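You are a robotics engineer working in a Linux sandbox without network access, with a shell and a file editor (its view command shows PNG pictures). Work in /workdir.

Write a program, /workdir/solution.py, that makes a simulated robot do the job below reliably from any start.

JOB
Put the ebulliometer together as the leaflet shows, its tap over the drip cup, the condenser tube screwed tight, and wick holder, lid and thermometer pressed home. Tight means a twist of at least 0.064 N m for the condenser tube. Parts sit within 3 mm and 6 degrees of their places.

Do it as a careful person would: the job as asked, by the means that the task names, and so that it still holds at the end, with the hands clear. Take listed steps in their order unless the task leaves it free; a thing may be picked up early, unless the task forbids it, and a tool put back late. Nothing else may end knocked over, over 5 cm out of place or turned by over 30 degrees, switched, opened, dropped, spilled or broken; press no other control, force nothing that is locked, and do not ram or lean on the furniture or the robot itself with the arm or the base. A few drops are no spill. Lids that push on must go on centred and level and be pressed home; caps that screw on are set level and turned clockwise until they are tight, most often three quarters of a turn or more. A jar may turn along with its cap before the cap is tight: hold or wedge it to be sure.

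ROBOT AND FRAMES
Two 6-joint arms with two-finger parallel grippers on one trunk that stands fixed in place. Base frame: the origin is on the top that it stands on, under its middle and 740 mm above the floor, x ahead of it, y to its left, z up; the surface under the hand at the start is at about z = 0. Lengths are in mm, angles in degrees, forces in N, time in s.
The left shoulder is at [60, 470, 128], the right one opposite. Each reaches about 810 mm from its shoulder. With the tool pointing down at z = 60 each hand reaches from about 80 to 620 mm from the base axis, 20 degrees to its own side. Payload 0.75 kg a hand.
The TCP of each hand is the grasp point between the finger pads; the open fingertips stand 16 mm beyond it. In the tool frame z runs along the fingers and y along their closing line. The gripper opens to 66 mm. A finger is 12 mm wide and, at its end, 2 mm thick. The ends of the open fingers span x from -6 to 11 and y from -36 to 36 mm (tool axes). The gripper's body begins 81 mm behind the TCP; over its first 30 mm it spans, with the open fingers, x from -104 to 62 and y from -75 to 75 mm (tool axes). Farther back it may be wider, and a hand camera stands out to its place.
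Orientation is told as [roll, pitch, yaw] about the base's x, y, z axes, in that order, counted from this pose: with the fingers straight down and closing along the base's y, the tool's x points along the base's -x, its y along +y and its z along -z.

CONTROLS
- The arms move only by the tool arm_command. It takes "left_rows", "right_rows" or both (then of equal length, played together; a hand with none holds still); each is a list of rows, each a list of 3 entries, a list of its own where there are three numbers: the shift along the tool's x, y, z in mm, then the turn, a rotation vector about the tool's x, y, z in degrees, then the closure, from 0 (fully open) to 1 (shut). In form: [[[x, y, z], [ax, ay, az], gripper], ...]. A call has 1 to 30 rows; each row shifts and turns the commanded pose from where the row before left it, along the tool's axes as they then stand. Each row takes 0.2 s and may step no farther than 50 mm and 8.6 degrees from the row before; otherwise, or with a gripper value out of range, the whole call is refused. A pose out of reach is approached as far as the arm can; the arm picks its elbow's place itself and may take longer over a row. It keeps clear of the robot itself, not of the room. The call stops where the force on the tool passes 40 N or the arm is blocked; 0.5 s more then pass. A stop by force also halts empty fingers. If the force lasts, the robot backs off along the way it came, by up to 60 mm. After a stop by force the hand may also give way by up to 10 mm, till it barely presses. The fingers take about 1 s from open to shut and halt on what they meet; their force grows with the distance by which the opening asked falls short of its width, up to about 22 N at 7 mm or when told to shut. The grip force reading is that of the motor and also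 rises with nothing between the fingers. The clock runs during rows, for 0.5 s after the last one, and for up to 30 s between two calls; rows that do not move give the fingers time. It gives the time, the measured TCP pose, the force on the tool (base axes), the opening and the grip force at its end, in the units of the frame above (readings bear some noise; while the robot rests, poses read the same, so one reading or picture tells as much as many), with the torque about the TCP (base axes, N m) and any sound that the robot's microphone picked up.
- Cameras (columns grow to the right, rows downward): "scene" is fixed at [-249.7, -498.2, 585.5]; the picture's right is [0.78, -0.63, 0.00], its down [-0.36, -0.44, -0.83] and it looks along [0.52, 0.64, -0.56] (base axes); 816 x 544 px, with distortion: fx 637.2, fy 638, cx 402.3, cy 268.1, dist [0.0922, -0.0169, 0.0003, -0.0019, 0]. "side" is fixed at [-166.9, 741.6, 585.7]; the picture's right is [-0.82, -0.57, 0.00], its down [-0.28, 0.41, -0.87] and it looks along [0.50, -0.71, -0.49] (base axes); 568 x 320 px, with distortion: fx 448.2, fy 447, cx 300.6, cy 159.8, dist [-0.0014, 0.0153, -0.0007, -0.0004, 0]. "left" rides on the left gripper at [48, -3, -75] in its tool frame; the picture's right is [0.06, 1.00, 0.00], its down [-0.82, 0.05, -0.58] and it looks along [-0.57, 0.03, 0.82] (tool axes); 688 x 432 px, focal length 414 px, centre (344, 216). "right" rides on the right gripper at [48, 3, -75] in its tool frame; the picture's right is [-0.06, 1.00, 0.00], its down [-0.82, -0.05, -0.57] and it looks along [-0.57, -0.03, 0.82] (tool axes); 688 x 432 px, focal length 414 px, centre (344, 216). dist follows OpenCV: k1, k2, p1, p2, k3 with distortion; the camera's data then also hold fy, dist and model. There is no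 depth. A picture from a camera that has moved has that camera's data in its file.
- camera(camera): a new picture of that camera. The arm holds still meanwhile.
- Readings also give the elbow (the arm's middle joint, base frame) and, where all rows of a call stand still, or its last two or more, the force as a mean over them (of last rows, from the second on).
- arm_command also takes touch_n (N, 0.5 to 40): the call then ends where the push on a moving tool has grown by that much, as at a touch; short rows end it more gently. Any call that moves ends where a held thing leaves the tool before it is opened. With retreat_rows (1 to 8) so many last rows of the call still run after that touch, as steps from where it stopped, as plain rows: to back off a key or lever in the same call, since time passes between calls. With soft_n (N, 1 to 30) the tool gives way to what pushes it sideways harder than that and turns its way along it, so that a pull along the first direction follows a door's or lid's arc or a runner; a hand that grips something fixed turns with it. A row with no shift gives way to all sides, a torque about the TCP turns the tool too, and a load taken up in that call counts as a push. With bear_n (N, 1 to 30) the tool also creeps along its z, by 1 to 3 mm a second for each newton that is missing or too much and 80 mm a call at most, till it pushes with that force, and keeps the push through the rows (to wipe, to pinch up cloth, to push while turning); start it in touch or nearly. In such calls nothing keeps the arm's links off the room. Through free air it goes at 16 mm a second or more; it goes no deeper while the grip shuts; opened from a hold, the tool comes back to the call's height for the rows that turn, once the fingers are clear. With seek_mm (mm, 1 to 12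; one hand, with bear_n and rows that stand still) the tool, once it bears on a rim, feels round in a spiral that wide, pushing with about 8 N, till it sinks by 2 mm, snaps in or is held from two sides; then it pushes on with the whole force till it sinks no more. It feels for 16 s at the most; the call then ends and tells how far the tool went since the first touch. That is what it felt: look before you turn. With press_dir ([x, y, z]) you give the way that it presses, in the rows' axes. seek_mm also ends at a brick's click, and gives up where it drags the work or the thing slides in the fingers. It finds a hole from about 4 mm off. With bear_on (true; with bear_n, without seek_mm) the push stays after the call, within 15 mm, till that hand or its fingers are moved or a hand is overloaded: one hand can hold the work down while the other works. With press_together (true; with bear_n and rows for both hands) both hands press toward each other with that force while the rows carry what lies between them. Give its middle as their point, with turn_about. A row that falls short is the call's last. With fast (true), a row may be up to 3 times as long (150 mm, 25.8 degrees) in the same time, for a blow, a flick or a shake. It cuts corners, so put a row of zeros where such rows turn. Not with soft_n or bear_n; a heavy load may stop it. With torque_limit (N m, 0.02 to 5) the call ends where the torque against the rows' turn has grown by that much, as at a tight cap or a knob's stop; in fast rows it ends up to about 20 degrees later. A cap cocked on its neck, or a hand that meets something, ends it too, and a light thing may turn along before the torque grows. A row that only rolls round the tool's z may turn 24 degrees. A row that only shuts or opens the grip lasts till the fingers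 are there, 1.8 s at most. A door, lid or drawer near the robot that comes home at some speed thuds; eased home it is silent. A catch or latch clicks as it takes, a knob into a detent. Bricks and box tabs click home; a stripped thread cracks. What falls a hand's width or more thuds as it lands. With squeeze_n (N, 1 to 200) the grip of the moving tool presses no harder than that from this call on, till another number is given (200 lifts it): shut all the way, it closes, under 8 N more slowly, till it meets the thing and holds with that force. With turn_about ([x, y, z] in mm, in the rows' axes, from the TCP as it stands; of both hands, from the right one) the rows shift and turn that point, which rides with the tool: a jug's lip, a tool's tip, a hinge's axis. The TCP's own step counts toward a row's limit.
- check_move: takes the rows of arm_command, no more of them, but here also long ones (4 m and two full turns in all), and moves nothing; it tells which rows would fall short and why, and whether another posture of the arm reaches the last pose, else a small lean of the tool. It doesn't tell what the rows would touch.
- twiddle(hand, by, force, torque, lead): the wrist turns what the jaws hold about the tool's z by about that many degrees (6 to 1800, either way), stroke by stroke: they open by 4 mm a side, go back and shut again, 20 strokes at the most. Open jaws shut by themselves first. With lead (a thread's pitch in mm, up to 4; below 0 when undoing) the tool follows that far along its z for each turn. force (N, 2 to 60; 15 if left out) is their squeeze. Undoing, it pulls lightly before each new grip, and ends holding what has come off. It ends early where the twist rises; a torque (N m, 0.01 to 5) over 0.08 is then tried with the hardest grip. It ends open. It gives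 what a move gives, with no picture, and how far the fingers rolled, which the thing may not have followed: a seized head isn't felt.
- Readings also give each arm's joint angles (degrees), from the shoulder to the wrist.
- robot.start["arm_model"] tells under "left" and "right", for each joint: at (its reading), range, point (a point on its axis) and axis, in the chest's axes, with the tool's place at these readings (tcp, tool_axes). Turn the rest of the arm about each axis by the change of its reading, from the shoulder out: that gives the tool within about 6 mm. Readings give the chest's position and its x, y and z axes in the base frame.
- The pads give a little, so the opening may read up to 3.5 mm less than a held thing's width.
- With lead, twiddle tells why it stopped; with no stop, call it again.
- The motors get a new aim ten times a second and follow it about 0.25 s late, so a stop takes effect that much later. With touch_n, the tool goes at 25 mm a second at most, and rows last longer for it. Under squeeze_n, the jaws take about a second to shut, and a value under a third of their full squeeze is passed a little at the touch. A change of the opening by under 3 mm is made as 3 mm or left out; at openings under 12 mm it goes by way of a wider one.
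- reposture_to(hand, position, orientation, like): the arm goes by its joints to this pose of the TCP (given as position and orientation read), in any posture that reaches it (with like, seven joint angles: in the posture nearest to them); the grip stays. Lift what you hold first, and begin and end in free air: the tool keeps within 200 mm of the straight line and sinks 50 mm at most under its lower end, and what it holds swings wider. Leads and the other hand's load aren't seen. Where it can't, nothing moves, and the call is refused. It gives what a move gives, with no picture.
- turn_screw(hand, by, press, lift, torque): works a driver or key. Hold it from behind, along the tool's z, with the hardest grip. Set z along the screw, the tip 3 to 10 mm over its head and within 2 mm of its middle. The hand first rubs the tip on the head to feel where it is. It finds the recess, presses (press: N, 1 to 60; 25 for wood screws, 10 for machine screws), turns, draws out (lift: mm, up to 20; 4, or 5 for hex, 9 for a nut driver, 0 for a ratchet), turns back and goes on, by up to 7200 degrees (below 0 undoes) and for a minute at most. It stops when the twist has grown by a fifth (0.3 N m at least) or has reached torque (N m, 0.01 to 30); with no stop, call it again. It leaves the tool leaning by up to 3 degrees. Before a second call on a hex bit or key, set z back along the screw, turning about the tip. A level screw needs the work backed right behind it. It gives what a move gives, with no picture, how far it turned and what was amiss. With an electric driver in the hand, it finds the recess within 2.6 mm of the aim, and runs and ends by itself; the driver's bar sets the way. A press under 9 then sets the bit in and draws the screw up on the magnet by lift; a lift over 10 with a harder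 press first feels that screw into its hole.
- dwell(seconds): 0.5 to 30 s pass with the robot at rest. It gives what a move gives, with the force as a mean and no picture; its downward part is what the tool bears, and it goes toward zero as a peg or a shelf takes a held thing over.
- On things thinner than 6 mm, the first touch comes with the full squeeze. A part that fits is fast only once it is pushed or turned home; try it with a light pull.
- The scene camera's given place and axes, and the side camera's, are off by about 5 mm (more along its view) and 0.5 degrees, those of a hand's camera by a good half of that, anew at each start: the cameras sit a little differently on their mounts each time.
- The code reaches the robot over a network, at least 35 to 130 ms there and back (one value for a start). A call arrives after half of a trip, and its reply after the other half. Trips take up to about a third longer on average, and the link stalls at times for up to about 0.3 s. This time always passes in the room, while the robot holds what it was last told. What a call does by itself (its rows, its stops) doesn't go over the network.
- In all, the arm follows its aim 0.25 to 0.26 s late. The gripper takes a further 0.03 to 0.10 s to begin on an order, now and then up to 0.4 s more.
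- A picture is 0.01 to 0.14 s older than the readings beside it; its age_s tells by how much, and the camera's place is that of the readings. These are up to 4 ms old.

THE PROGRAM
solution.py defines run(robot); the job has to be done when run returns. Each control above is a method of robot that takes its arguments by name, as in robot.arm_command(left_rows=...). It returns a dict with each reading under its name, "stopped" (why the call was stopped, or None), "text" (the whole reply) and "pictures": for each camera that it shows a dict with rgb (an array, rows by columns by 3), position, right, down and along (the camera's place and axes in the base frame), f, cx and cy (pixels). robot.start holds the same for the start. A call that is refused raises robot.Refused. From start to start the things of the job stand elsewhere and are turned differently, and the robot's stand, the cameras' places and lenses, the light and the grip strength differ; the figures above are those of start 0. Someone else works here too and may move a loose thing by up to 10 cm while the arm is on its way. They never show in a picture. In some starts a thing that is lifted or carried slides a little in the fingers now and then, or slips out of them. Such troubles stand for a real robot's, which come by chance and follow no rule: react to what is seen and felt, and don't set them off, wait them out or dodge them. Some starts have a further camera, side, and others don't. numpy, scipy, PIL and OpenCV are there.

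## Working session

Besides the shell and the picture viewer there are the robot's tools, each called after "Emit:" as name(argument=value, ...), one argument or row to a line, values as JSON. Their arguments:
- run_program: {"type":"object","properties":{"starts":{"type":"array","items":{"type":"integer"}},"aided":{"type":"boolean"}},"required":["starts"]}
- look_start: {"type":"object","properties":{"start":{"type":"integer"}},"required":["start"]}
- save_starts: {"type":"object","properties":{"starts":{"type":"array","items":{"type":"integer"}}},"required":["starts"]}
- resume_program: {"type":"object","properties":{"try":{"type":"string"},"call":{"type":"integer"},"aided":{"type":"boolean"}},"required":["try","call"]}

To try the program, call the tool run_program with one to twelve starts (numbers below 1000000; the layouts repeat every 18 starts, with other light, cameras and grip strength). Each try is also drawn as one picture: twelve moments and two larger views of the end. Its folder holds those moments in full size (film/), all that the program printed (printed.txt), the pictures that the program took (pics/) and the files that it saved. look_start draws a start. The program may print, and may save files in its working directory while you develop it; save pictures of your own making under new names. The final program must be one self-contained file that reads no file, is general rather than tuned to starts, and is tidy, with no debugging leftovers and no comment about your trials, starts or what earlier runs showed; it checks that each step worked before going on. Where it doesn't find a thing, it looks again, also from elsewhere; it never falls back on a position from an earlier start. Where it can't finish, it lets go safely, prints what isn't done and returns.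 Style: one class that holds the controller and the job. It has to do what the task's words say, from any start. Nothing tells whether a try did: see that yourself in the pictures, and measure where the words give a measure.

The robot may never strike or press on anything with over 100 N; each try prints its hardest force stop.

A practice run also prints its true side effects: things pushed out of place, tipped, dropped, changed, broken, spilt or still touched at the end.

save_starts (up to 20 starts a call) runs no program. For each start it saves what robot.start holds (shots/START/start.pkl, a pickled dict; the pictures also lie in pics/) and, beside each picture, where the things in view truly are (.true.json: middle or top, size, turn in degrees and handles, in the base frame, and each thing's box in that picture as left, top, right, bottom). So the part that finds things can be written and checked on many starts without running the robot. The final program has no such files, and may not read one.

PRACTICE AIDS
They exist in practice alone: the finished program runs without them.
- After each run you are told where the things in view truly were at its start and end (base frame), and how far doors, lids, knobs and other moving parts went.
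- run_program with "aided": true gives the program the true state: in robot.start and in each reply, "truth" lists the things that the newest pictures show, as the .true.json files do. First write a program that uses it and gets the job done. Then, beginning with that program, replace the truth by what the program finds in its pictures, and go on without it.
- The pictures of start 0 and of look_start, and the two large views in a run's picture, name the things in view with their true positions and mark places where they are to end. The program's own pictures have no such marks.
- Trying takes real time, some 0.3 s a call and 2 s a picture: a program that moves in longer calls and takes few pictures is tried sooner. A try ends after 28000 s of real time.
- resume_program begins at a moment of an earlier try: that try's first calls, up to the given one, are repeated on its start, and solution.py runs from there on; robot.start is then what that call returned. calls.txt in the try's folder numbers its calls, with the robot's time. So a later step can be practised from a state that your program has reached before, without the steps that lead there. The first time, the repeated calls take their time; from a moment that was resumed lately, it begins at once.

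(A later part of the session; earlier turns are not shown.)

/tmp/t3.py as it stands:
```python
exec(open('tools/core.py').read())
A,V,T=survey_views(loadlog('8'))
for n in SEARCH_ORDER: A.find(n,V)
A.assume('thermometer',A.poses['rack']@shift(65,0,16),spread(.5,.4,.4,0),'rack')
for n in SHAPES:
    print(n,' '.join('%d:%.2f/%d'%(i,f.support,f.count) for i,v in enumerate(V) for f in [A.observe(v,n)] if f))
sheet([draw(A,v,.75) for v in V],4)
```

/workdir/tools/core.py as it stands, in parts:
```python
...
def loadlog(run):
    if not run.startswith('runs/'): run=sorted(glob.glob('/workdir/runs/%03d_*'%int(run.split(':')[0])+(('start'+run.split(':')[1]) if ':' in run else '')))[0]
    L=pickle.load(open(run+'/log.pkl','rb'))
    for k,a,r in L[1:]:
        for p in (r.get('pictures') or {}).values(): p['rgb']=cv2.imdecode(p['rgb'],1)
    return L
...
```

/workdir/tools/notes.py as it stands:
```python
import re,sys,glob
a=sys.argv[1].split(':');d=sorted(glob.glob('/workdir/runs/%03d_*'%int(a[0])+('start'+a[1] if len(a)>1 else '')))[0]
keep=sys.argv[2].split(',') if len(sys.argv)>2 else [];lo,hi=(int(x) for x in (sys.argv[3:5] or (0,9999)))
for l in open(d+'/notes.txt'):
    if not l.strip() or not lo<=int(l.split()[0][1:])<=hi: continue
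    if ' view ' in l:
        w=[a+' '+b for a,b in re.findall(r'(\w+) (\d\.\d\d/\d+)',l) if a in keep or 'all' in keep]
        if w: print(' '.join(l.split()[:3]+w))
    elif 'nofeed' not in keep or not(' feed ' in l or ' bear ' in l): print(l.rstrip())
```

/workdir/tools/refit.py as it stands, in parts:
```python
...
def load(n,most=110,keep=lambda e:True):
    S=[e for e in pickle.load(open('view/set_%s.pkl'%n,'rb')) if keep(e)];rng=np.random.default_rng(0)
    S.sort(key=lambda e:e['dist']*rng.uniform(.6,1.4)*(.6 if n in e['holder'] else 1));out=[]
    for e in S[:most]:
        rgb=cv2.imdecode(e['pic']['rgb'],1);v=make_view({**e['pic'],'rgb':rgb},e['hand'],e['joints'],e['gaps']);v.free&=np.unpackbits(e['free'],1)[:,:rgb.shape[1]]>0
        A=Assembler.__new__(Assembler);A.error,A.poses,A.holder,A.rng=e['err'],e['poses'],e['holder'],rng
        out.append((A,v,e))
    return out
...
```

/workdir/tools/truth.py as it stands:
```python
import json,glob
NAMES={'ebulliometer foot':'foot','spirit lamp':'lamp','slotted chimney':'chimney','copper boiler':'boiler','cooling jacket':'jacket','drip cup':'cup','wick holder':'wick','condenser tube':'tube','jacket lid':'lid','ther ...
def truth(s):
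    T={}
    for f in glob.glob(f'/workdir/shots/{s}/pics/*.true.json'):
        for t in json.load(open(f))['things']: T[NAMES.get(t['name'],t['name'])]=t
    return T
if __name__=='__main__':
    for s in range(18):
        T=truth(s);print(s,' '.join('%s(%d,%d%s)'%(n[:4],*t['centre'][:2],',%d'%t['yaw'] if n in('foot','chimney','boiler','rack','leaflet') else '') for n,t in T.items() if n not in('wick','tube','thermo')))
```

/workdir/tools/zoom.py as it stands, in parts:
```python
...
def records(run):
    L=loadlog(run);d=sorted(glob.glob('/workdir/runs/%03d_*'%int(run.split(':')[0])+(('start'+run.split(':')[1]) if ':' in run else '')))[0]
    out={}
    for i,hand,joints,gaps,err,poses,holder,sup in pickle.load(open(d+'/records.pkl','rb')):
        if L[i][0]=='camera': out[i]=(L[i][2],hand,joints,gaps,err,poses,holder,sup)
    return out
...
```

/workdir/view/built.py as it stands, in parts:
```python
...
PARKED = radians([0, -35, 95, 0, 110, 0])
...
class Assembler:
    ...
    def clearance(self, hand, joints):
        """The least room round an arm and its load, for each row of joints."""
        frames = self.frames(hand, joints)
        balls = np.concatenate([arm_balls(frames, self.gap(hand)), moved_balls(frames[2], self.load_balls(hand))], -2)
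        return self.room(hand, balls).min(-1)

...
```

```bash
cd /workdir && export OMP_NUM_THREADS=1 && ls runs | tail -20 && cat tools/core.py && python3 tools/notes.py 18:17 2>/dev/null | tail -70 | cut -c1-230
```

```text
017_start13
017_start14
017_start2
017_start5
017_start6
017_start7
017_start8
017_start9
018_start15
018_start16
018_start17
018_start19
018_start21
018_start22
018_start23
018_start24
018_start27
018_start28
018_start31
018_start32
import sys,pickle,time,glob;sys.path.insert(0,'/workdir/tools')
from truth import truth,NAMES
exec(compile(''.join(open(f).read() for f in sorted(glob.glob('/workdir/src/[a-y]_*.py'))),'/workdir/view/built.py','exec'))
open('/workdir/view/built.py','w').write(''.join(open(f).read() for f in sorted(glob.glob('/workdir/src/[a-y]_*.py'))))
np.set_printoptions(precision=2,suppress=True,linewidth=200)
exec(open('/workdir/tools/devlib.py').read())
def loadlog(run):
    if not run.startswith('runs/'): run=sorted(glob.glob('/workdir/runs/%03d_*'%int(run.split(':')[0])+(('start'+run.split(':')[1]) if ':' in run else '')))[0]
    L=pickle.load(open(run+'/log.pkl','rb'))
    for k,a,r in L[1:]:
        for p in (r.get('pictures') or {}).values(): p['rgb']=cv2.imdecode(p['rgb'],1)
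    return L
class End(BaseException): pass
class Replay:
    Refused=type('Refused',(Exception,),{})
    def __init__(s,L,stop=None): s.L=L;s.start=L[0][2];s.i=0;s.stop=stop or len(L)-1;s.truth={}
    def __getattr__(s,k):
        def call(**a):
            if s.i>=s.stop: raise End
            s.i+=1;kk,aa,r=s.L[s.i]
            if kk!=k: print('DIVERGED at',s.i,k,kk);raise End
            for t in r.get('truth') or []:
                if t['name'] in TN: s.truth[TN[t['name']]]=t
            return r
        return call
def survey_views(L,n=18):
    A=Assembler(SimpleNamespace(start=L[0][2]));V=[];T={}
    for k,a,r in L[1:]:
        if k=='camera':
            V.append(A.add_view(r['pictures'][a['camera']],a['camera']));T.update({TN[t['name']]:tpose(t) for t in r.get('truth') or [] if t['name'] in TN})
            if len(V)==n: break
        elif 'left_position' in r: A.reading=r
    return A,V,T
#285 575s arrived boiler w[ 1.4 -6.3 40.4] a[ 4.4 -0.4 -2.8] sd 1.27 T[ 1.8 -1.9 37.9] tilt 1 yaw 3 F[ 0.3 -0.5  0.1] gap 57.4
#300 610s hover boiler w[-0.8  2.3 23.7] a[-3.5  0.3  6.2] sd 0.53 T[-1.3  0.2 20.9] tilt 4 yaw 6 F[-0.8  1.8 -2. ] gap 57.4
#301 612s feed boiler w[ 3.4  1.8 20.1] a[-0.4  0.2  0.7] sd 0.53 x 0.0  F[ 5.2 -9.8 -1.9] gap 57.4
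#302 613s feed boiler w[-2.6 -1.1 16.9] a[ 0.2 -0.1 -0.3] sd 0.53 x 0.0  F[ 4.6 -9.5 -1.2] gap 57.4
#303 613s feed boiler w[-0.6 -1.  16.7] a[ 0.5 -0.  -0.3] sd 0.53 x 2.8  F[ 0.6 -1.5 -0.3] gap 57.4
#304 616s feed boiler w[-0.2 -0.6 16.5] a[ 0.5 -0.  -0.2] sd 0.53 x 5.6  F[ 0.6 -0.8  1.2] gap 57.4
#305 617s bear boiler w[-0.4  2.3  7.2] a[-0.7 -0.4  0.4] sd 0.52 x 8.0  F[0.4 0.  0.1] gap 57.4
#306 618s feed boiler w[-1.   2.8  0.9] a[-1.3 -0.7  0.4] sd 0.52 x 0.0  F[ 0.8 -2.   2.8] gap 57.4
#307 619s feed boiler w[-0.3  1.2  0.6] a[-0.9 -0.7  0.6] sd 0.52 x 2.7  F[ 0.6 -1.2  6.6] gap 57.4
#308 621s feed boiler w[0.9 0.1 0.6] a[-0.6 -0.3  0.4] sd 0.52 x 5.8  F[ 1.2 -2.4 10.9] gap 57.4
#309 622s bear boiler w[ 1.  -0.3  0.5] a[-0.6 -0.2  0.5] sd 0.52 x 8.0  F[-0.2  0.6  5.5] gap 57.4
#310 624s fed boiler w[ 0.1 -0.5  0.8] a[-0.7 -0.4  0.6] sd 1.07 T[-0.1 -1.  -0.1] tilt 1 yaw -1 F[-0.2  0.6  5.5] gap 57.4
#311 627s bear boiler w[ 0.4 -1.3  0.6] a[-0.4 -0.5  0.3] sd 1.07 x 2.0  F[ 1.7 -3.2  6.2] gap 57.4
#312 628s bear boiler w[-0.  -1.2  0.8] a[-0.6 -0.3  0.4] sd 1.07 x 0.0  F[-0.3  1.7 -4.2] gap 57.4
#319 640s released boiler w[-0.2 -1.3  0.1] a[ 0.4 -0.3 -0.3] sd 0.70 T[-0.1 -1.  -0.1] tilt 0 yaw 0
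#319 CHECKPOINT ['foot', 'lamp', 'cup', 'wick', 'chimney', 'boiler']
#319 641s plan tube right lean 60 price 1.8 way [  0.   0. -55.]
#336 665s arrived tube w[ 1.6  5.4 44.5] a[-0.2 -0.1  0. ] sd 1.00 T[ 2.1  5.3 45.4] tilt 0 yaw 105 F[-0.5  0.   1.6] gap 8.4
#348 684s hover tube w[ 1.   0.  21.1] a[ 0.2 -0.1  0. ] sd 0.59 T[ 1.1  0.3 21.4] tilt 0 yaw 105 F[ 2.6  5.7 -0.7] gap 8.4
#349 685s feed tube w[ 1.4  0.1 21.1] a[-0.1 -0.   0. ] sd 0.59 x 3.0  F[1.7 8.7 1.6] gap 8.4
#350 686s feed tube w[ 1.   0.5 19.1] a[-0.2  0.1  0. ] sd 0.59 x 4.0  F[1.5 7.6 1.7] gap 8.4
#351 686s feed tube w[ 0.3  0.2 15.4] a[-0.3  0.1  0. ] sd 0.59 x 3.3  F[1.6 7.2 0.6] gap 8.4
#352 687s feed tube w[-0.4 -0.8 12.8] a[ 0.1 -0.1  0. ] sd 0.58 x 3.7  F[-0.5  1.7  2.8] gap 8.4
#353 687s feed tube w[-0.9 -0.8 10.4] a[ 0.  -0.2  0. ] sd 0.58 x 4.3  F[0.9 0.4 2. ] gap 8.4
#354 688s feed tube w[-0.5  0.5  6.1] a[ 0.3 -0.1  0. ] sd 0.58 x 3.0  F[-0.2 -3.1  0.8] gap 8.4
#355 689s feed tube w[-0.1  0.9  4.5] a[0.1 0.  0. ] sd 0.58 x 4.4  F[0.  0.4 2.9] gap 8.4
#356 690s feed tube w[0.9 1.5 4.4] a[-0.   0.5  0. ] sd 0.58 x 7.3  F[-0.6  2.7  4.7] gap 8.4
#357 691s bear tube w[0.9 2.1 4.4] a[0.1 0.7 0. ] sd 0.58 x 8.0  F[ 0.4  0.6 10.3] gap 8.4
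#358 692s fed tube w[-0.   0.7  4.4] a[0.2 0.1 0. ] sd 1.00 T[0.1 0.3 5.4] tilt 0 yaw 105 F[ 0.4  0.6 10.3] gap 8.4
#359 694s bear tube w[-0.2  1.4  4.4] a[0.1 0.3 0. ] sd 1.00 x 2.0  F[0.4 3.9 3.7] gap 8.4
#360 695s bear tube w[-2.3  3.3  4.7] a[0.2 0.3 0. ] sd 1.00 x 0.0  F[ 1.7  1.2 -0.7] gap 8.4
#368 706s released tube w[-0.1  0.4  4.3] a[-0.   0.1  0. ] sd 0.70 T[-0.4 -0.2  5.4] tilt 0 yaw 104
#368 CHECKPOINT ['foot', 'lamp', 'cup', 'wick', 'chimney', 'boiler', 'tube']
#368 706s plan tube left lean 0 price 17.0 way [ 48.   0. -22.]
#386 727s stroke tube w[-0.1  0.   4.2] a[0.1 0.  0. ] sd 0.71 T[-0.8 -0.1  4.4] tilt 0 yaw -157 [0.03, 134.9]
#394 740s stroke tube w[0.1 0.  3.3] a[-0.   0.1  0. ] sd 0.79 T[-0.9 -1.   3.4] tilt 1 yaw -61 [0.06, 135.7]
#399 754s stroke tube w[0.1 0.  2.1] a[-0.1  0.1  0. ] sd 0.85 T[-0.9 -0.   2.4] tilt 1 yaw 29 [0.07, 134.8]
#404 768s stroke tube w[0.1 0.1 1.1] a[-0. -0.  0.] sd 0.89 T[ 0.8 -0.7  0.4] tilt 0 yaw 122 [0.11, 134.6]
#412 STOP stopped in row 3 (left hand): the torque grew by the amount asked; the commanded pose is now the measured one HEARD None
#412 776s stroke tube w[0.  0.1 0.2] a[ 0.2 -0.   0. ] sd 0.93 T[0.8 0.3 0.4] tilt 0 yaw 105 [-0.05, -114.4]
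#413 777s snug tube w[0.  0.1 0.2] a[ 0.2 -0.   0. ] sd 0.93 T[0.2 0.5 0.4] tilt 0 yaw 105 [0.15, -112.9]
#414 778s snug tube w[0.  0.1 0.2] a[ 0.2 -0.   0. ] sd 0.93 T[ 0.2 -0.5  0.4] tilt 0 yaw 104 [0.22, -110.5]
#415 779s snug tube w[0.  0.1 0.2] a[ 0.2 -0.   0. ] sd 0.93 T[ 0.2 -0.5  0.4] tilt 0 yaw 105 [0.15, -106.8]
#416 780s snug tube w[0.  0.1 0.2] a[ 0.2 -0.   0. ] sd 0.93 T[0.2 0.5 0.4] tilt 0 yaw 105 [0.12, -103.9]
#417 781s snug tube w[0.  0.1 0.2] a[ 0.2 -0.   0. ] sd 0.93 T[0.2 0.5 0.4] tilt 0 yaw 105 [0.18, -101.2]
#418 782s snug tube w[0.  0.1 0.2] a[ 0.2 -0.   0. ] sd 0.93 T[0.5 0.6 0.4] tilt 0 yaw 105 [0.28, -98.8]
#420 784s back boiler w[-1.1  0.4 -0. ] a[  0.2   0.2 -13.8] sd 1.02 T[-0.8  1.4 -0.1] tilt 0 yaw -8 [1.94, -1.24, -14.51] F[-2.1  3.6 -0.3] gap 22.4
#422 788s back boiler w[ 1.4 -0.8 -0.2] a[0.1 0.2 6.7] sd 1.18 T[ 1.1  0.1 -0.1] tilt 0 yaw 7 [-1.19, 0.07, 5.88] F[ 4.1 -5.4  2.5] gap 22.1
#424 790s back boiler w[ 0.9  1.2 -0.1] a[-0.   0.   1.5] sd 1.30 T[ 0.6  2.  -0.1] tilt 0 yaw 3 [-0.9, -2.0, 0.56] F[-7.  10.4 -0.8] gap 22.1
#426 793s back boiler w[ 0.9  1.  -0.2] a[-0.1 -0.   1.1] sd 1.37 T[ 1.3  1.  -0.1] tilt 0 yaw 3 [-1.35, -1.79, 0.38] F[-6.2 10.2 -0.8] gap 22.1
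#429 797s TROUBLE  the way leads out of reach
#430 798s TROUBLE  the way leads out of reach
#431 799s TROUBLE  the way leads out of reach
#431 799s plan tube left lean 0 price 17.0 way [ 48.   0. -22.]
#449 STOP stopped in row 4 (left hand): the torque grew by the amount asked; the commanded pose is now the measured one HEARD None
#449 818s stroke tube w[-0.3  0.   0.1] a[ 0. -0.  0.] sd 0.73 T[-0.8 -0.5  0.4] tilt 0 yaw 105 [-0.1, -118.4]
#450 819s snug tube w[-0.3  0.   0.1] a[ 0. -0.  0.] sd 0.73 T[-0.2  0.8  0.4] tilt 0 yaw 105 [0.03, -116.5]
#451 820s snug tube w[-0.3  0.   0.1] a[ 0. -0.  0.] sd 0.73 T[-0.2  0.3  0.4] tilt 1 yaw 105 [0.07, -113.8]
#452 821s snug tube w[-0.3  0.   0.1] a[ 0. -0.  0.] sd 0.73 T[-0.8  0.5  0.4] tilt 1 yaw 104 [0.15, -111.3]
#453 822s snug tube w[-0.3  0.   0.1] a[ 0. -0.  0.] sd 0.73 T[-0.5 -0.4  0.4] tilt 0 yaw 105 [0.14, -108.1]
#454 823s snug tube w[-0.3  0.   0.1] a[ 0. -0.  0.] sd 0.73 T[-0.8  0.5  1.4] tilt 1 yaw 104 [0.16, -104.7]
#455 824s snug tube w[-0.3  0.   0.1] a[ 0. -0.  0.] sd 0.73 T[0.2 1.5 1.4] tilt 1 yaw 105 [0.09, -102.0]
#456 825s snug tube w[-0.3  0.   0.1] a[ 0. -0.  0.] sd 0.73 T[0.5 1.6 0.4] tilt 1 yaw 105 [0.23, -99.3]
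#458 826s back boiler w[-0.7  0.9  0. ] a[-0.  -0.  -6.6] sd 0.98 T[-1.5  1.4 -0.1] tilt 0 yaw -7 [2.14, -2.01, -11.64] F[-4.1  6.1  0.6] gap 22.1
#460 830s back boiler w[ 1.  -1.7 -0.1] a[-0.1 -0.1  9.9] sd 1.17 T[ 0.8  0.1 -0.1] tilt 0 yaw 6 [0.45, 1.19, 5.55] F[  8.9 -11.7   6.7] gap 22.1
#462 833s back boiler w[ 0.1 -0.1  0.1] a[-0.1 -0.1  4.9] sd 1.26 T[-0.4  1.  -0.1] tilt 0 yaw 2 [1.21, -0.15, 0.61] F[-3.   3.8  2.5] gap 22.1
#464 835s back boiler w[0.2 0.3 0.2] a[-0.1 -0.2  4. ] sd 1.35 T[-0.7  1.  -0.1] tilt 0 yaw 1 [1.19, -0.42, -0.0] F[-6.9 10.3 -0.3] gap 22.1
#467 840s TROUBLE  the way leads out of reach
#468 840s TROUBLE  the way leads out of reach
#469 841s TROUBLE  the way leads out of reach
```

```bash
cd /workdir && cat tools/notes.py tools/t3.py tools/zoom.py tools/final.py tools/ed.py; nproc; free -g
```

```text
import re,sys,glob
a=sys.argv[1].split(':');d=sorted(glob.glob('/workdir/runs/%03d_*'%int(a[0])+('start'+a[1] if len(a)>1 else '')))[0]
keep=sys.argv[2].split(',') if len(sys.argv)>2 else [];lo,hi=(int(x) for x in (sys.argv[3:5] or (0,9999)))
for l in open(d+'/notes.txt'):
    if not l.strip() or not lo<=int(l.split()[0][1:])<=hi: continue
    if ' view ' in l:
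        w=[a+' '+b for a,b in re.findall(r'(\w+) (\d\.\d\d/\d+)',l) if a in keep or 'all' in keep]
        if w: print(' '.join(l.split()[:3]+w))
    elif 'nofeed' not in keep or not(' feed ' in l or ' bear ' in l): print(l.rstrip())
exec(open('tools/core.py').read())
import json
def world(k):
    st=pickle.load(open(f'shots/{k}/start.pkl','rb'));A=Assembler(SimpleNamespace(start=st))
    for f in glob.glob(f'shots/{k}/pics/*.true.json'):
        for t in json.load(open(f))['things']:
            if t['name'] in TN: A.poses[TN[t['name']]]=tpose(t)
    return A
if __name__=='__main__':
  for k in map(int,sys.argv[1:] or range(18)):
    A=world(k);out=[];t0=time.time()
    for n in STEPS:
        if n not in A.poses: out.append(n+' ??');A.poses[n]=A.seat(n);continue
        p=A.plan(n,A.where(n),A.seat(n),STEPS[n].arrival)
        out.append('%s %s'%(n[:4],'NONE' if p.price==np.inf else '%s%d/%.0f'%(p.hand[0],round(np.degrees(np.arccos(-p.grip[2,2]))),p.price)));A.poses[n]=A.seat(n)
    print(k,' '.join(out),'%.0fs'%(time.time()-t0))
# zoom.py run name cols scale half call... : crops round a part, raw and with the fitted edges
exec(open('tools/core.py').read())
def records(run):
    L=loadlog(run);d=sorted(glob.glob('/workdir/runs/%03d_*'%int(run.split(':')[0])+(('start'+run.split(':')[1]) if ':' in run else '')))[0]
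    out={}
    for i,hand,joints,gaps,err,poses,holder,sup in pickle.load(open(d+'/records.pkl','rb')):
        if L[i][0]=='camera': out[i]=(L[i][2],hand,joints,gaps,err,poses,holder,sup)
    return out
def rebuild(rec):
    r,hand,joints,gaps,err,poses,holder,sup=rec
    A=Assembler.__new__(Assembler);A.error,A.poses,A.holder=err,poses,holder
    v=make_view(r['pictures'][hand],hand,joints,gaps);mask_fingers(v,MOUNT[hand]@twist(err[hand][18:]));return A,v
if __name__=='__main__' and 'zoom' in sys.argv[0]:
    R=records(sys.argv[1]);n,_,zz=sys.argv[2].partition(':');cols=int(sys.argv[3]);size=int(sys.argv[4]);half=float(sys.argv[5]);ims=[]
    for c in sys.argv[6:]:
        i=min(R,key=lambda k:abs(k-int(c)));A,v=rebuild(R[i]);cam=A.frames(v.hand,v.joints[v.hand])[3]
        p=placed(inv(cam)@A.where(n,v.joints),np.array([[0,0,float(zz)]]) if zz else SHAPES[n].centre[None])[0];u=project(v,p);sc=size/(2*half*v.focal/p[2])
        M=np.array([[-sc,0,size/2+sc*u[0]],[0,-sc,size/2+sc*u[1]]]);im=cv2.warpAffine((255*(R[i][0]['pictures'][v.hand]['rgb'][...,::-1]/255.)**.7).astype(np.uint8),M,(size,size),flags=cv2.INTER_CUBIC);o=im.copy()
        for m in A.poses:
            F=inv(cam)@A.where(m,v.joints);P,D=A.visible_edges(v,m,F)
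            for q in project(v,placed(F,P)): cv2.circle(o,tuple(np.rint((M@[*q,1])*8).astype(int)),9,(255,0,255) if m==n else (255,255,0),-1,cv2.LINE_AA,3)
        cv2.putText(im,'%d %s'%(i,v.hand),(3,14),0,.45,(0,255,255),1);ims.append(np.vstack([im,o]))
    sheet(ims,cols)
# final.py run... : last true pose of each part against its seat on its base / against the foot
import sys,pickle,glob
exec(open('tools/core.py').read())
for d in sorted(sum((glob.glob('runs/%03d_*'%int(a)) for a in sys.argv[1:]),[]),key=lambda s:(s[:9],int(s.split('start')[1]))):
    L=pickle.load(open(d+'/log.pkl','rb'));T={};T0={}
    for k,x,r in L:
        for t in r.get('truth') or []:
            if t['name'] in TN: T[TN[t['name']]]=t;T0.setdefault(TN[t['name']],t)
    N={'foot':tpose(T['foot'])};out=[]
    for n,s in STEPS.items():
        N[n]=N[s.base]@s.seat;a=(tpose(T[n])-tpose(T[s.base])@s.seat)[:3,3];b=(tpose(T[n])-N[n])[:3,3]
        out.append('%s %.1f/%.1f'%(n[:2],norm(a),norm(b))+(' t%d'%T[n]['tilt'] if T[n]['tilt']>1 else '')+('' if SHAPES[n].round else ' y%d'%((T[n]['yaw']-T['foot']['yaw']+180)%360-180)))
    print(d[5:].replace('start',''),' '.join(out),'rack %.0f'%norm(np.subtract(T['rack']['centre'],T0['rack']['centre'])))
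def sub(f,a,b,c=1):
    s=open(f).read();assert s.count(a)>=1,(f,a);open(f,'w').write(s.replace(a,b) if c==0 else s.replace(a,b,c))
def cut(f,a,b,new=''):
    s=open(f).read();i=s.index(a);j=s.index(b,i) if b else len(s);open(f,'w').write(s[:i]+new+s[j:])
ga,sh,pi,d,e,f='src/a_geometry.py','src/b_shapes.py','src/c_pictures.py','src/d_estimate.py','src/e_motion.py','src/f_skills.py'
2
               total        used        free      shared  buff/cache   available
Mem:               3           0           2           0           1           3
Swap:              0           0           0
```

```bash
cd /workdir && export OMP_NUM_THREADS=1 && python3 tools/notes.py 18:21 nofeed | tail -30 | cut -c1-200; cat > /tmp/a.py <<'E'
exec(open('tools/zoom.py').read().split("if __name__")[0])
L=loadlog('18:21');R=records('18:21')
i=max(R);print(i,len(L))
for k in range(i-12,len(L)):
    r=L[k][2]
    if 'left_position' in r: print(k,L[k][0],r['left_position'],r['left_joint angles'],r['right_position'])
r,hand,joints,gaps,err,poses,holder,sup=R[i]
A=Assembler(SimpleNamespace(start=L[-1][2] if 'left_position' in L[-1][2] else L[-2][2]));A.error,A.poses,A.holder=err,poses,holder
q=A.joints('left');print(np.degrees(q),A.clearance('left',q[None]),A.holder,np.degrees(A.joints('right')))
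for name,goal in (('parked',PARKED),('retract',np.r_[q[0],PARKED[1:5],q[5]])):
    print(name,A.clearance('left',q+np.linspace(0,1,17)[:,None]*(goal-q)))
pickle.dump((A.reading,err,poses,holder),open('view/stuck21.pkl','wb'))
E
python3 /tmp/a.py
```

```text
#96 CHECKPOINT ['foot', 'lamp']
#96 329s plan cup right lean 30 price 8.5 way [  0.   0. -55.]
#117 373s arrived cup w[-0.7 -2.  47. ] a[0.1 0.1 0. ] sd 0.90 T[-1.6 -2.  46.3] tilt 0 yaw -129 F[-0.2  0.9  1.5] gap 31.2
#129 395s hover cup w[ 1.4  3.1 21.4] a[-1.3 -4.3  0. ] sd 1.72 T[-0.6  0.  17.3] tilt 0 yaw -130 F[ 0.3 -0.5  0.6] gap 31.2
#139 406s fed cup w[0.  1.2 1.4] a[-0.5 -0.4  0. ] sd 2.29 T[-1.6 -1.   0.3] tilt 1 yaw -133 F[-0.1  1.3  9. ] gap 30.4
#153 422s released cup w[0.2 0.8 1.4] a[ 0.8 -0.3  0. ] sd 0.92 T[-0.6 -1.   0.3] tilt 0 yaw -133
#153 CHECKPOINT ['foot', 'lamp', 'cup']
#153 423s plan wick right lean 30 price 2.1 way [  0.   0. -55.]
#171 452s arrived wick w[-0.5 -0.4 43.6] a[0.6 1.1 0. ] sd 0.93 T[-1. -1. 43.] tilt 2 yaw 112 F[-0.6 -0.1  1.7] gap 17.5
#182 474s hover wick w[-0.8 -0.5 21.9] a[0.7 0.3 0. ] sd 0.73 T[-1. -1. 22.] tilt 1 yaw 111 F[-0.3 -0.5  1.4] gap 17.5
#191 STOP None HEARD snap
#194 485s fed wick w[-0.  1. -0.] a[-0.5  0.2  0. ] sd 1.14 T[0. 0. 0.] tilt 1 yaw 111 F[-1.  -3.  13.4] gap 17.5
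#199 493s pressed wick w[-0.   0.9  0. ] a[-0.8  0.3  0. ] sd 1.22 T[0. 0. 0.] tilt 1 yaw 111 F[-1.5 -0.7 24.4] gap 17.5
#214 518s released wick w[ 0.   0.2 -0.2] a[-0.3  0.6  0. ] sd 0.79 T[1. 0. 0.] tilt 0 yaw 111
#214 CHECKPOINT ['foot', 'lamp', 'cup', 'wick']
#214 518s plan chimney left lean 45 price 16.1 way [  0.   0. -55.]
#216 523s TROUBLE  the left arm finds no free way
#216 524s plan chimney left lean 45 price 16.1 way [  0.   0. -55.]
#216 524s TROUBLE  the left arm finds no free way
#216 524s plan chimney left lean 45 price 16.1 way [  0.   0. -55.]
#216 524s TROUBLE  the left arm finds no free way
#216 524s plan chimney left lean 45 price 16.1 way [  0.   0. -55.]
#216 524s TROUBLE  the left arm finds no free way
#216 524s plan chimney left lean 45 price 16.1 way [  0.   0. -55.]
#216 524s TROUBLE  the left arm finds no free way
#216 524s TROUBLE  the left arm finds no free way
#216 524s TROUBLE  the left arm finds no free way
#216 525s TROUBLE  the left arm finds no free way
#216 525s TROUBLE  the left arm finds no free way
#216 525s TROUBLE  the left arm finds no free way
214 217
202 arm_command [125.8, -16.7, 119.3] [74.2, 9.5, 0.0, 110.3, 45.3, 29.2, -60.1] [81.2, -210.5, 61.3]
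203 arm_command [125.8, -16.6, 119.4] [74.2, 9.4, 0.0, 110.3, 45.3, 29.2, -60.1] [109.1, -212.2, 105.3]
204 arm_command [125.8, -16.5, 119.5] [74.2, 9.4, 0.0, 110.3, 45.3, 29.2, -60.1] [109.6, -211.8, 105.8]
206 arm_command [197.7, -76.0, 153.9] [65.6, 33.3, 0.0, 61.2, 31.2, 74.4, -72.6] [110.5, -211.4, 106.2]
208 arm_command [182.8, -11.2, 165.8] [64.1, 19.4, 0.0, 81.4, 32.1, 70.3, -76.9] [110.6, -211.2, 106.5]
209 arm_command [-44.1, 335.4, 361.5] [130.8, -35.8, 0.0, 95.5, -2.8, 109.3, 101.2] [110.9, -210.8, 107.1]
210 arm_command [-105.6, 65.4, 129.8] [128.0, 13.6, 0.0, 99.1, -39.9, 67.6, 101.5] [111.0, -210.6, 107.4]
211 arm_command [-134.1, -2.3, 107.6] [125.8, 27.7, 0.0, 81.7, -39.8, 68.6, 97.2] [111.1, -210.5, 107.5]
213 arm_command [-99.9, -112.3, 90.0] [116.8, 54.8, 0.0, 35.7, -37.0, 86.1, 89.1] [111.2, -210.4, 107.8]
215 arm_command [-100.0, -112.4, 90.0] [116.8, 54.9, 0.0, 35.6, -36.9, 86.1, 89.1] [105.0, -250.5, 214.2]
216 arm_command [-100.6, -112.4, 89.2] [116.8, 55.0, 0.0, 35.3, -36.6, 86.2, 88.9] [230.0, -469.7, 361.2]
[116.77  55.08  35.25 -36.65  86.22  88.97] [47.18] {} [ -1.46 -35.01  94.98   1.42 110.35  -0.85]
parked [ 47.18 -15.51 -41.82  19.87  83.29  86.41  89.02  91.12  92.71  93.78  94.32  94.33  93.8   92.73  91.11  88.93  86.2 ]
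retract [ 47.18  30.55  14.14  -1.39 -21.8  -41.18 -35.   -16.34 -14.08  11.08  40.81  72.7   93.35  91.98  90.04  87.54  84.48]
```

```bash
cd /workdir && export OMP_NUM_THREADS=1 && python3 tools/notes.py 18:17 nofeed,boil 235 300 | cut -c1-200; grep -h TROUBLE runs/018_*/notes.txt runs/017_*/notes.txt | cut -d' ' -f3- | sort | uniq -c; python3 tools/truth.py; cat tools/devlib.py
```

```text
#236 492s hover chimney w[ 0.1 -1.  22.4] a[ 0.1  0.2 -0.6] sd 0.46 T[-0.3 -2.  22. ] tilt 0 yaw -0 F[-0.1 -0.7  1.6] gap 56.6
#247 505s fed chimney w[ 0.8 -1.1  0. ] a[-0.1  0.2 -0.1] sd 0.82 T[ 0.7 -2.   0. ] tilt 0 yaw 1 F[-1.   1.2  7.1] gap 56.6
#256 view r boil 0.21/97
#256 521s released chimney w[ 0.6 -0.5  0.1] a[0.1 0.  1.3] sd 0.50 T[ 0.7 -1.   0. ] tilt 0 yaw 2
#256 CHECKPOINT ['foot', 'lamp', 'cup', 'wick', 'chimney']
#256 521s plan boiler left lean 30 price 6.1 way [  0.   0. -55.]
#262 view l boil 0.10/229
#262 531s TROUBLE  the boiler is not where it was
#269 548s plan boiler left lean 30 price 6.4 way [  0.   0. -55.]
#272 view l boil 0.89/223
#277 view l boil 0.87/187
#283 view l boil 0.30/172
#285 view r boil 0.64/161
#285 575s arrived boiler w[ 1.4 -6.3 40.4] a[ 4.4 -0.4 -2.8] sd 1.27 T[ 1.8 -1.9 37.9] tilt 1 yaw 3 F[ 0.3 -0.5  0.1] gap 57.4
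#287 view r boil 0.66/157
#290 view r boil 0.62/243
#294 view r boil 0.67/183
#298 view r boil 0.71/249
#300 view r boil 0.68/225
#300 610s hover boiler w[-0.8  2.3 23.7] a[-3.5  0.3  6.2] sd 0.53 T[-1.3  0.2 20.9] tilt 4 yaw 6 F[-0.8  1.8 -2. ] gap 57.4
      2 TROUBLE  the boiler is not where it was
      1 TROUBLE  the cup is not where it was
      1 TROUBLE  the fingers do not hold the chimney
      2 TROUBLE  the fingers do not hold the jacket
      1 TROUBLE  the fingers do not hold the lamp
      2 TROUBLE  the jacket is not where it was
     10 TROUBLE  the left arm finds no free way
      1 TROUBLE  the lid is not where it was
      2 TROUBLE  the right arm finds no free way
      1 TROUBLE  the right arm was stopped: stopped in row 4 (right hand): the held thing left the tool; the commanded pose is now the measured one
      3 TROUBLE  the thermometer or its seat does not show
      7 TROUBLE  the way leads out of reach
      9 TROUBLE  the wick does not go in
      3 TROUBLE  the wick is not in its seat
      3 TROUBLE  the wick or its seat does not show
0 foot(296,75,-175) lamp(57,181) chim(184,220,87) boil(430,406,84) jack(424,-185) cup(170,126) lid(150,-221) rack(300,-139,-87) leaf(518,74,-87)
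1 foot(266,-19,-29) lamp(238,314) chim(199,225,56) boil(352,179,-91) jack(101,-90) cup(443,99) lid(426,-133) rack(383,-289,-85) leaf(598,13,-94)
2 foot(268,20,107) lamp(69,301) chim(422,172,-158) boil(287,284,26) jack(360,-239) cup(54,71) lid(59,-190) rack(280,-241,-80) leaf(584,-80,-91)
3 foot(86,-221,31) lamp(399,134) chim(267,260,-65) boil(284,170,87) jack(398,-199) cup(39,80) lid(199,-60) rack(285,-237,-94)
4 foot(298,221,-21) lamp(286,70) chim(107,147,40) boil(305,504,62) jack(48,229) cup(323,589) lid(494,-184) leaf(532,300,-88) rack(317,-151,-80)
5 foot(201,195,-144) lamp(162,-1) chim(382,187,-94) boil(366,303,-90) jack(386,43) cup(279,340) lid(159,-236) rack(335,-110,-108) leaf(598,204,-92)
6 foot(295,37,-137) lamp(423,199) chim(246,241,-15) boil(255,372,102) jack(81,-23) cup(136,275) lid(461,-220) rack(264,-180,-104) leaf(619,125,-82)
7 foot(291,-119,55) lamp(258,271) chim(111,23,50) boil(274,51,5) jack(97,-179) cup(354,120) lid(73,-106) rack(394,-363,-86) leaf(583,-83,-80)
8 foot(208,-5,-133) lamp(394,98) chim(83,255,-33) boil(372,250,-84) jack(38,-261) cup(230,344) lid(261,-240) rack(379,-177,-71) leaf(572,0,-83)
9 foot(203,-34,110) lamp(54,-184) chim(256,244,-171) boil(377,271,18) jack(214,-244) cup(165,331) lid(118,105) rack(396,-122,-108) leaf(572,-83,-87)
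10 foot(209,-12,-78) lamp(139,-154) chim(206,252,-92) boil(361,270,107) jack(296,-211) cup(397,169) lid(346,-35) rack(393,-189,-101) leaf(565,62,-94)
11 foot(345,61,-177) lamp(426,327) chim(187,166,-133) boil(349,279,-172) jack(199,-37) cup(257,287) lid(128,-145) rack(427,-164,-108) leaf(626,197,-82)
12 foot(200,-97,67) lamp(416,-88) chim(468,84,-94) boil(381,231,-132) jack(332,59) cup(268,110) lid(462,-179) rack(302,-327,-70) leaf(634,-69,-85)
13 foot(181,-122,73) lamp(163,40) chim(214,261,157) boil(374,17,-165) jack(227,-448) cup(458,177) lid(288,6) rack(366,-257,-106) leaf(632,-149,-100)
14 foot(267,-84,-179) lamp(184,40) chim(107,211,-150) boil(332,178,-139) jack(116,-231) cup(441,178) lid(273,-267) rack(390,-272,-116) leaf(644,12,-85)
15 foot(358,-147,0) lamp(157,59) chim(228,247,-159) boil(436,9,-153) jack(233,-517) cup(375,132) lid(166,-289) rack(435,-356,-104)
16 foot(246,17,140) lamp(243,333) chim(443,21,-106) boil(425,167,138) jack(222,-149) cup(232,197) lid(365,-192) rack(370,-346,-66) leaf(608,23,-91)
17 foot(345,58,-179) lamp(516,288) chim(20,203,121) boil(301,392,104) jack(108,155) cup(385,210) lid(135,-144) rack(382,-137,-101) leaf(569,-10,-95)
TN={'ebulliometer foot':'foot','spirit lamp':'lamp','slotted chimney':'chimney','copper boiler':'boiler','cooling jacket':'jacket','drip cup':'cup','wick holder':'wick','condenser tube':'tube','jacket lid':'lid','thermometer':'thermometer','thermometer holder':'rack','ebulliometer leaflet':'leaflet'}
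def tpose(t):
    n=TN[t['name']];return pose([*t['centre'][:2],t['foot_top_z'][0]])@spin(2,radians(t['yaw']))@shift(y={'boiler':17,'foot':20}.get(n,0))
def draw(A,v,sc=1.5,flip=True):
    rgb=(v.colour@inv(OPPONENT.T)).clip(0,255);im=(255*(rgb[...,::-1]/255.)**.75).astype(np.uint8)
    im[~v.free,0]=np.maximum(im[~v.free,0],110);im=cv2.resize(im,None,fx=sc,fy=sc,interpolation=cv2.INTER_CUBIC);cam=A.frames(v.hand,v.joints[v.hand])[3]
    for n in A.poses:
        M=inv(cam)@A.where(n,v.joints);P,D=A.visible_edges(v,n,M)
        for q in project(v,placed(M,P)): cv2.circle(im,tuple(np.rint(((q+.5)*sc-.5)*8).astype(int)),7,(255,0,255),-1,cv2.LINE_AA,3)
    return np.ascontiguousarray(im[::-1,::-1]) if flip else im
def sheet(ims,cols=2,out='/workdir/view/a.png'):
    ims=list(ims);ims+=[0*ims[0]]*(-len(ims)%cols);cv2.imwrite(out,np.vstack([np.hstack(ims[i:i+cols]) for i in range(0,len(ims),cols)]))
```

```bash
cd /workdir && export OMP_NUM_THREADS=1 && cat > /tmp/a.py <<'E'
exec(open('tools/core.py').read())
L=pickle.load(open('runs/018_start17/log.pkl','rb'));last=None
for i,(k,a,r) in enumerate(L[:275]):
    for t in r.get('truth') or []:
        if t['name']=='copper boiler' and t['centre']!=last: print(i,t['centre'],r.get('left_position'));last=t['centre']
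L=pickle.load(open('runs/018_start15/log.pkl','rb'));last=None
for i,(k,a,r) in enumerate(L):
    for t in r.get('truth') or []:
        if t['name']=='cooling jacket' and t['centre']!=last: print(i,t,r.get('right_position'));last=t['centre']
E
python3 /tmp/a.py | cut -c1-420 | tail -22
```

```text
0 [301.0, 392.0, 47.0] [289.7, 203.1, 309.9]
0 {'name': 'cooling jacket', 'centre': [233.0, -517.0, 31.0], 'size': [36.0, 36.0, 62.0], 'yaw': 46.0, 'tilt': 0, 'foot_top_z': [0.0, 62.0]} [348.6, -441.5, 308.3]
420 {'name': 'cooling jacket', 'centre': [232.0, -517.0, 31.0], 'size': [36.0, 36.0, 62.0], 'yaw': 46.0, 'tilt': 0, 'foot_top_z': [0.0, 62.0]} [234.2, -517.9, 54.1]
421 {'name': 'cooling jacket', 'centre': [231.0, -515.0, 74.0], 'size': [36.0, 36.0, 62.0], 'yaw': 46.0, 'tilt': 0, 'foot_top_z': [43.0, 105.0]} [232.5, -515.8, 97.4]
422 {'name': 'cooling jacket', 'centre': [294.0, -520.0, 18.0], 'size': [36.0, 36.0, 62.0], 'yaw': 87.0, 'tilt': 90, 'foot_top_z': [-6.0, 42.0]} [218.7, -514.7, 156.0]
```

View /workdir/start0/pics/000_scene.png

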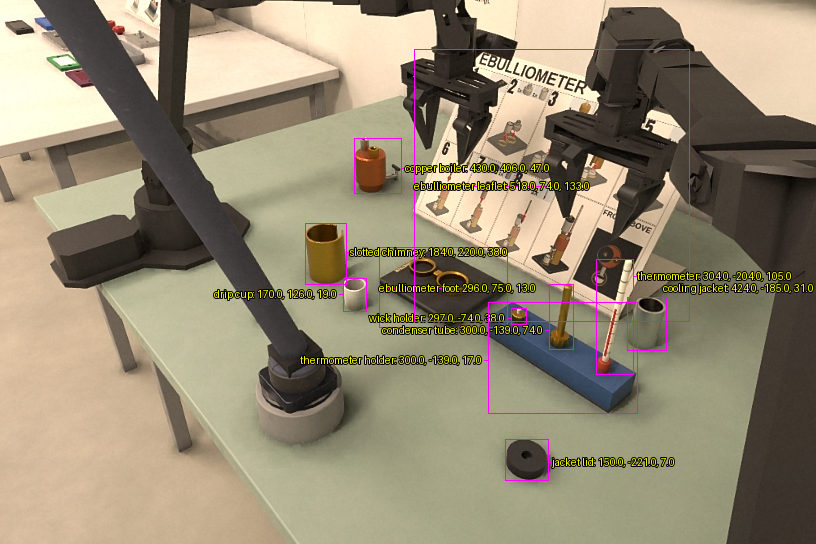

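```bash
cd /workdir && export OMP_NUM_THREADS=1 && head -1 runs/018_start17/notes.txt; python3 tools/notes.py 18:17 nofeed,boil 0 262 | grep view | cut -c1-200; python3 tools/zoom.py 18:17 boiler 4 300 90 256 262 272 283; cat > /tmp/a.py <<'E'
exec(open('tools/zoom.py').read().split("if __name__")[0])
R=records('18:17')
for i in sorted(R):
    if i<286:
        p=R[i][5]['boiler'];print(i,p[:3,3],np.degrees(np.arctan2(p[1,0],p[0,0])).round(0),np.degrees(np.arccos(p[2,2])).round(1),end=' | ')
E
python3 /tmp/a.py
```

```text
#0 survey foot 2 rack 3 leaf 3 boil 27 chim 3 cup 1 jack 2 lamp 1 lid 3 tube 3 ther 3 wick 3
#74 view r boil 0.08/154
#76 view r boil 0.28/103
#103 view r boil 0.16/98
#121 view r boil 0.11/111
#123 view r boil 0.06/118
#152 view r boil 0.36/309
#231 view r boil 0.14/278
#233 view r boil 0.13/232
#256 view r boil 0.21/97
#262 view l boil 0.10/229
57 [310.59 393.75  -0.  ] -118.0 0.0 | 64 [310.58 393.75  -0.  ] -118.0 0.0 | 72 [310.54 393.68  -0.  ] -118.0 0.0 | 74 [310.59 393.63  -0.  ] -118.0 0.0 | 76 [310.59 393.59  -0.  ] -118.0 0.0 | 79 [310.58 393.56  -0.  ] -118.0 0.0 | 81 [310.52 393.61  -0.  ] -118.0 0.0 | 83 [310.53 393.64  -0.  ] -118.0 0.0 | 94 [310.54 393.68  -0.  ] -118.0 0.0 | 100 [310.55 393.69  -0.  ] -118.0 0.0 | 103 [310.58 393.68  -0.  ] -118.0 0.0 | 108 [310.57 393.65  -0.  ] -118.0 0.0 | 113 [310.56 393.65  -0.  ] -118.0 0.0 | 119 [310.57 393.63  -0.  ] -118.0 0.0 | 121 [310.58 393.59  -0.  ] -118.0 0.0 | 123 [310.59 393.56  -0.  ] -118.0 0.0 | 126 [310.59 393.55  -0.  ] -118.0 0.0 | 128 [310.61 393.53  -0.  ] -118.0 0.0 | 130 [310.61 393.52  -0.  ] -118.0 0.0 | 132 [310.64 393.5   -0.  ] -118.0 0.0 | 142 [310.63 393.49  -0.  ] -118.0 0.0 | 148 [310.63 393.49  -0.  ] -118.0 0.0 | 152 [310.63 393.48  -0.  ] -118.0 0.0 | 157 [310.63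 393.45  -0.  ] -118.0 0.0 | 162 [310.63 393.45  -0.  ] -118.0 0.0 | 167 [310.62 393.45  -0.  ] -118.0 0.0 | 169 [310.6  393.47  -0.  ] -118.0 0.0 | 171 [310.59 393.49  -0.  ] -118.0 0.0 | 173 [310.55 393.47  -0.  ] -118.0 0.0 | 175 [310.57 393.47  -0.  ] -118.0 0.0 | 177 [310.56 393.48  -0.  ] -118.0 0.0 | 179 [310.57 393.48  -0.  ] -118.0 0.0 | 194 [310.58 393.47  -0.  ] -118.0 0.0 | 199 [310.6  393.47  -0.  ] -118.0 0.0 | 205 [310.61 393.47  -0.  ] -118.0 0.0 | 208 [310.55 393.5   -0.  ] -118.0 0.0 | 210 [310.51 393.53  -0.  ] -118.0 0.0 | 212 [310.5  393.53  -0.  ] -118.0 0.0 | 214 [310.5  393.53  -0.  ] -118.0 0.0 | 218 [310.49 393.51  -0.  ] -118.0 0.0 | 223 [310.5 393.5  -0. ] -118.0 0.0 | 229 [310.49 393.51  -0.  ] -118.0 0.0 | 231 [310.55 393.51  -0.  ] -118.0 0.0 | 233 [310.55 393.5   -0.  ] -118.0 0.0 | 236 [310.53 393.53  -0.  ] -118.0 0.0 | 247 [310.53 393.53  -0.  ] -118.0 0.0 | 253 [310.53 393.54  -0.  ] -118.0 0.0 | 256 [310.53 393.54  -0.  ] -118.0 0.0 | 262 [310.53 393.53  -0.  ] -118.0 0.0 | 272 [284.88 387.11   0.01] 104.0 0.0 | 277 [284.95 387.19  -0.03] 104.0 0.0 | 283 [30.84  0.15 54.65] -34.0 149.8 | 285 [36.58 -3.82 67.45] -32.0 151.1 | 
```

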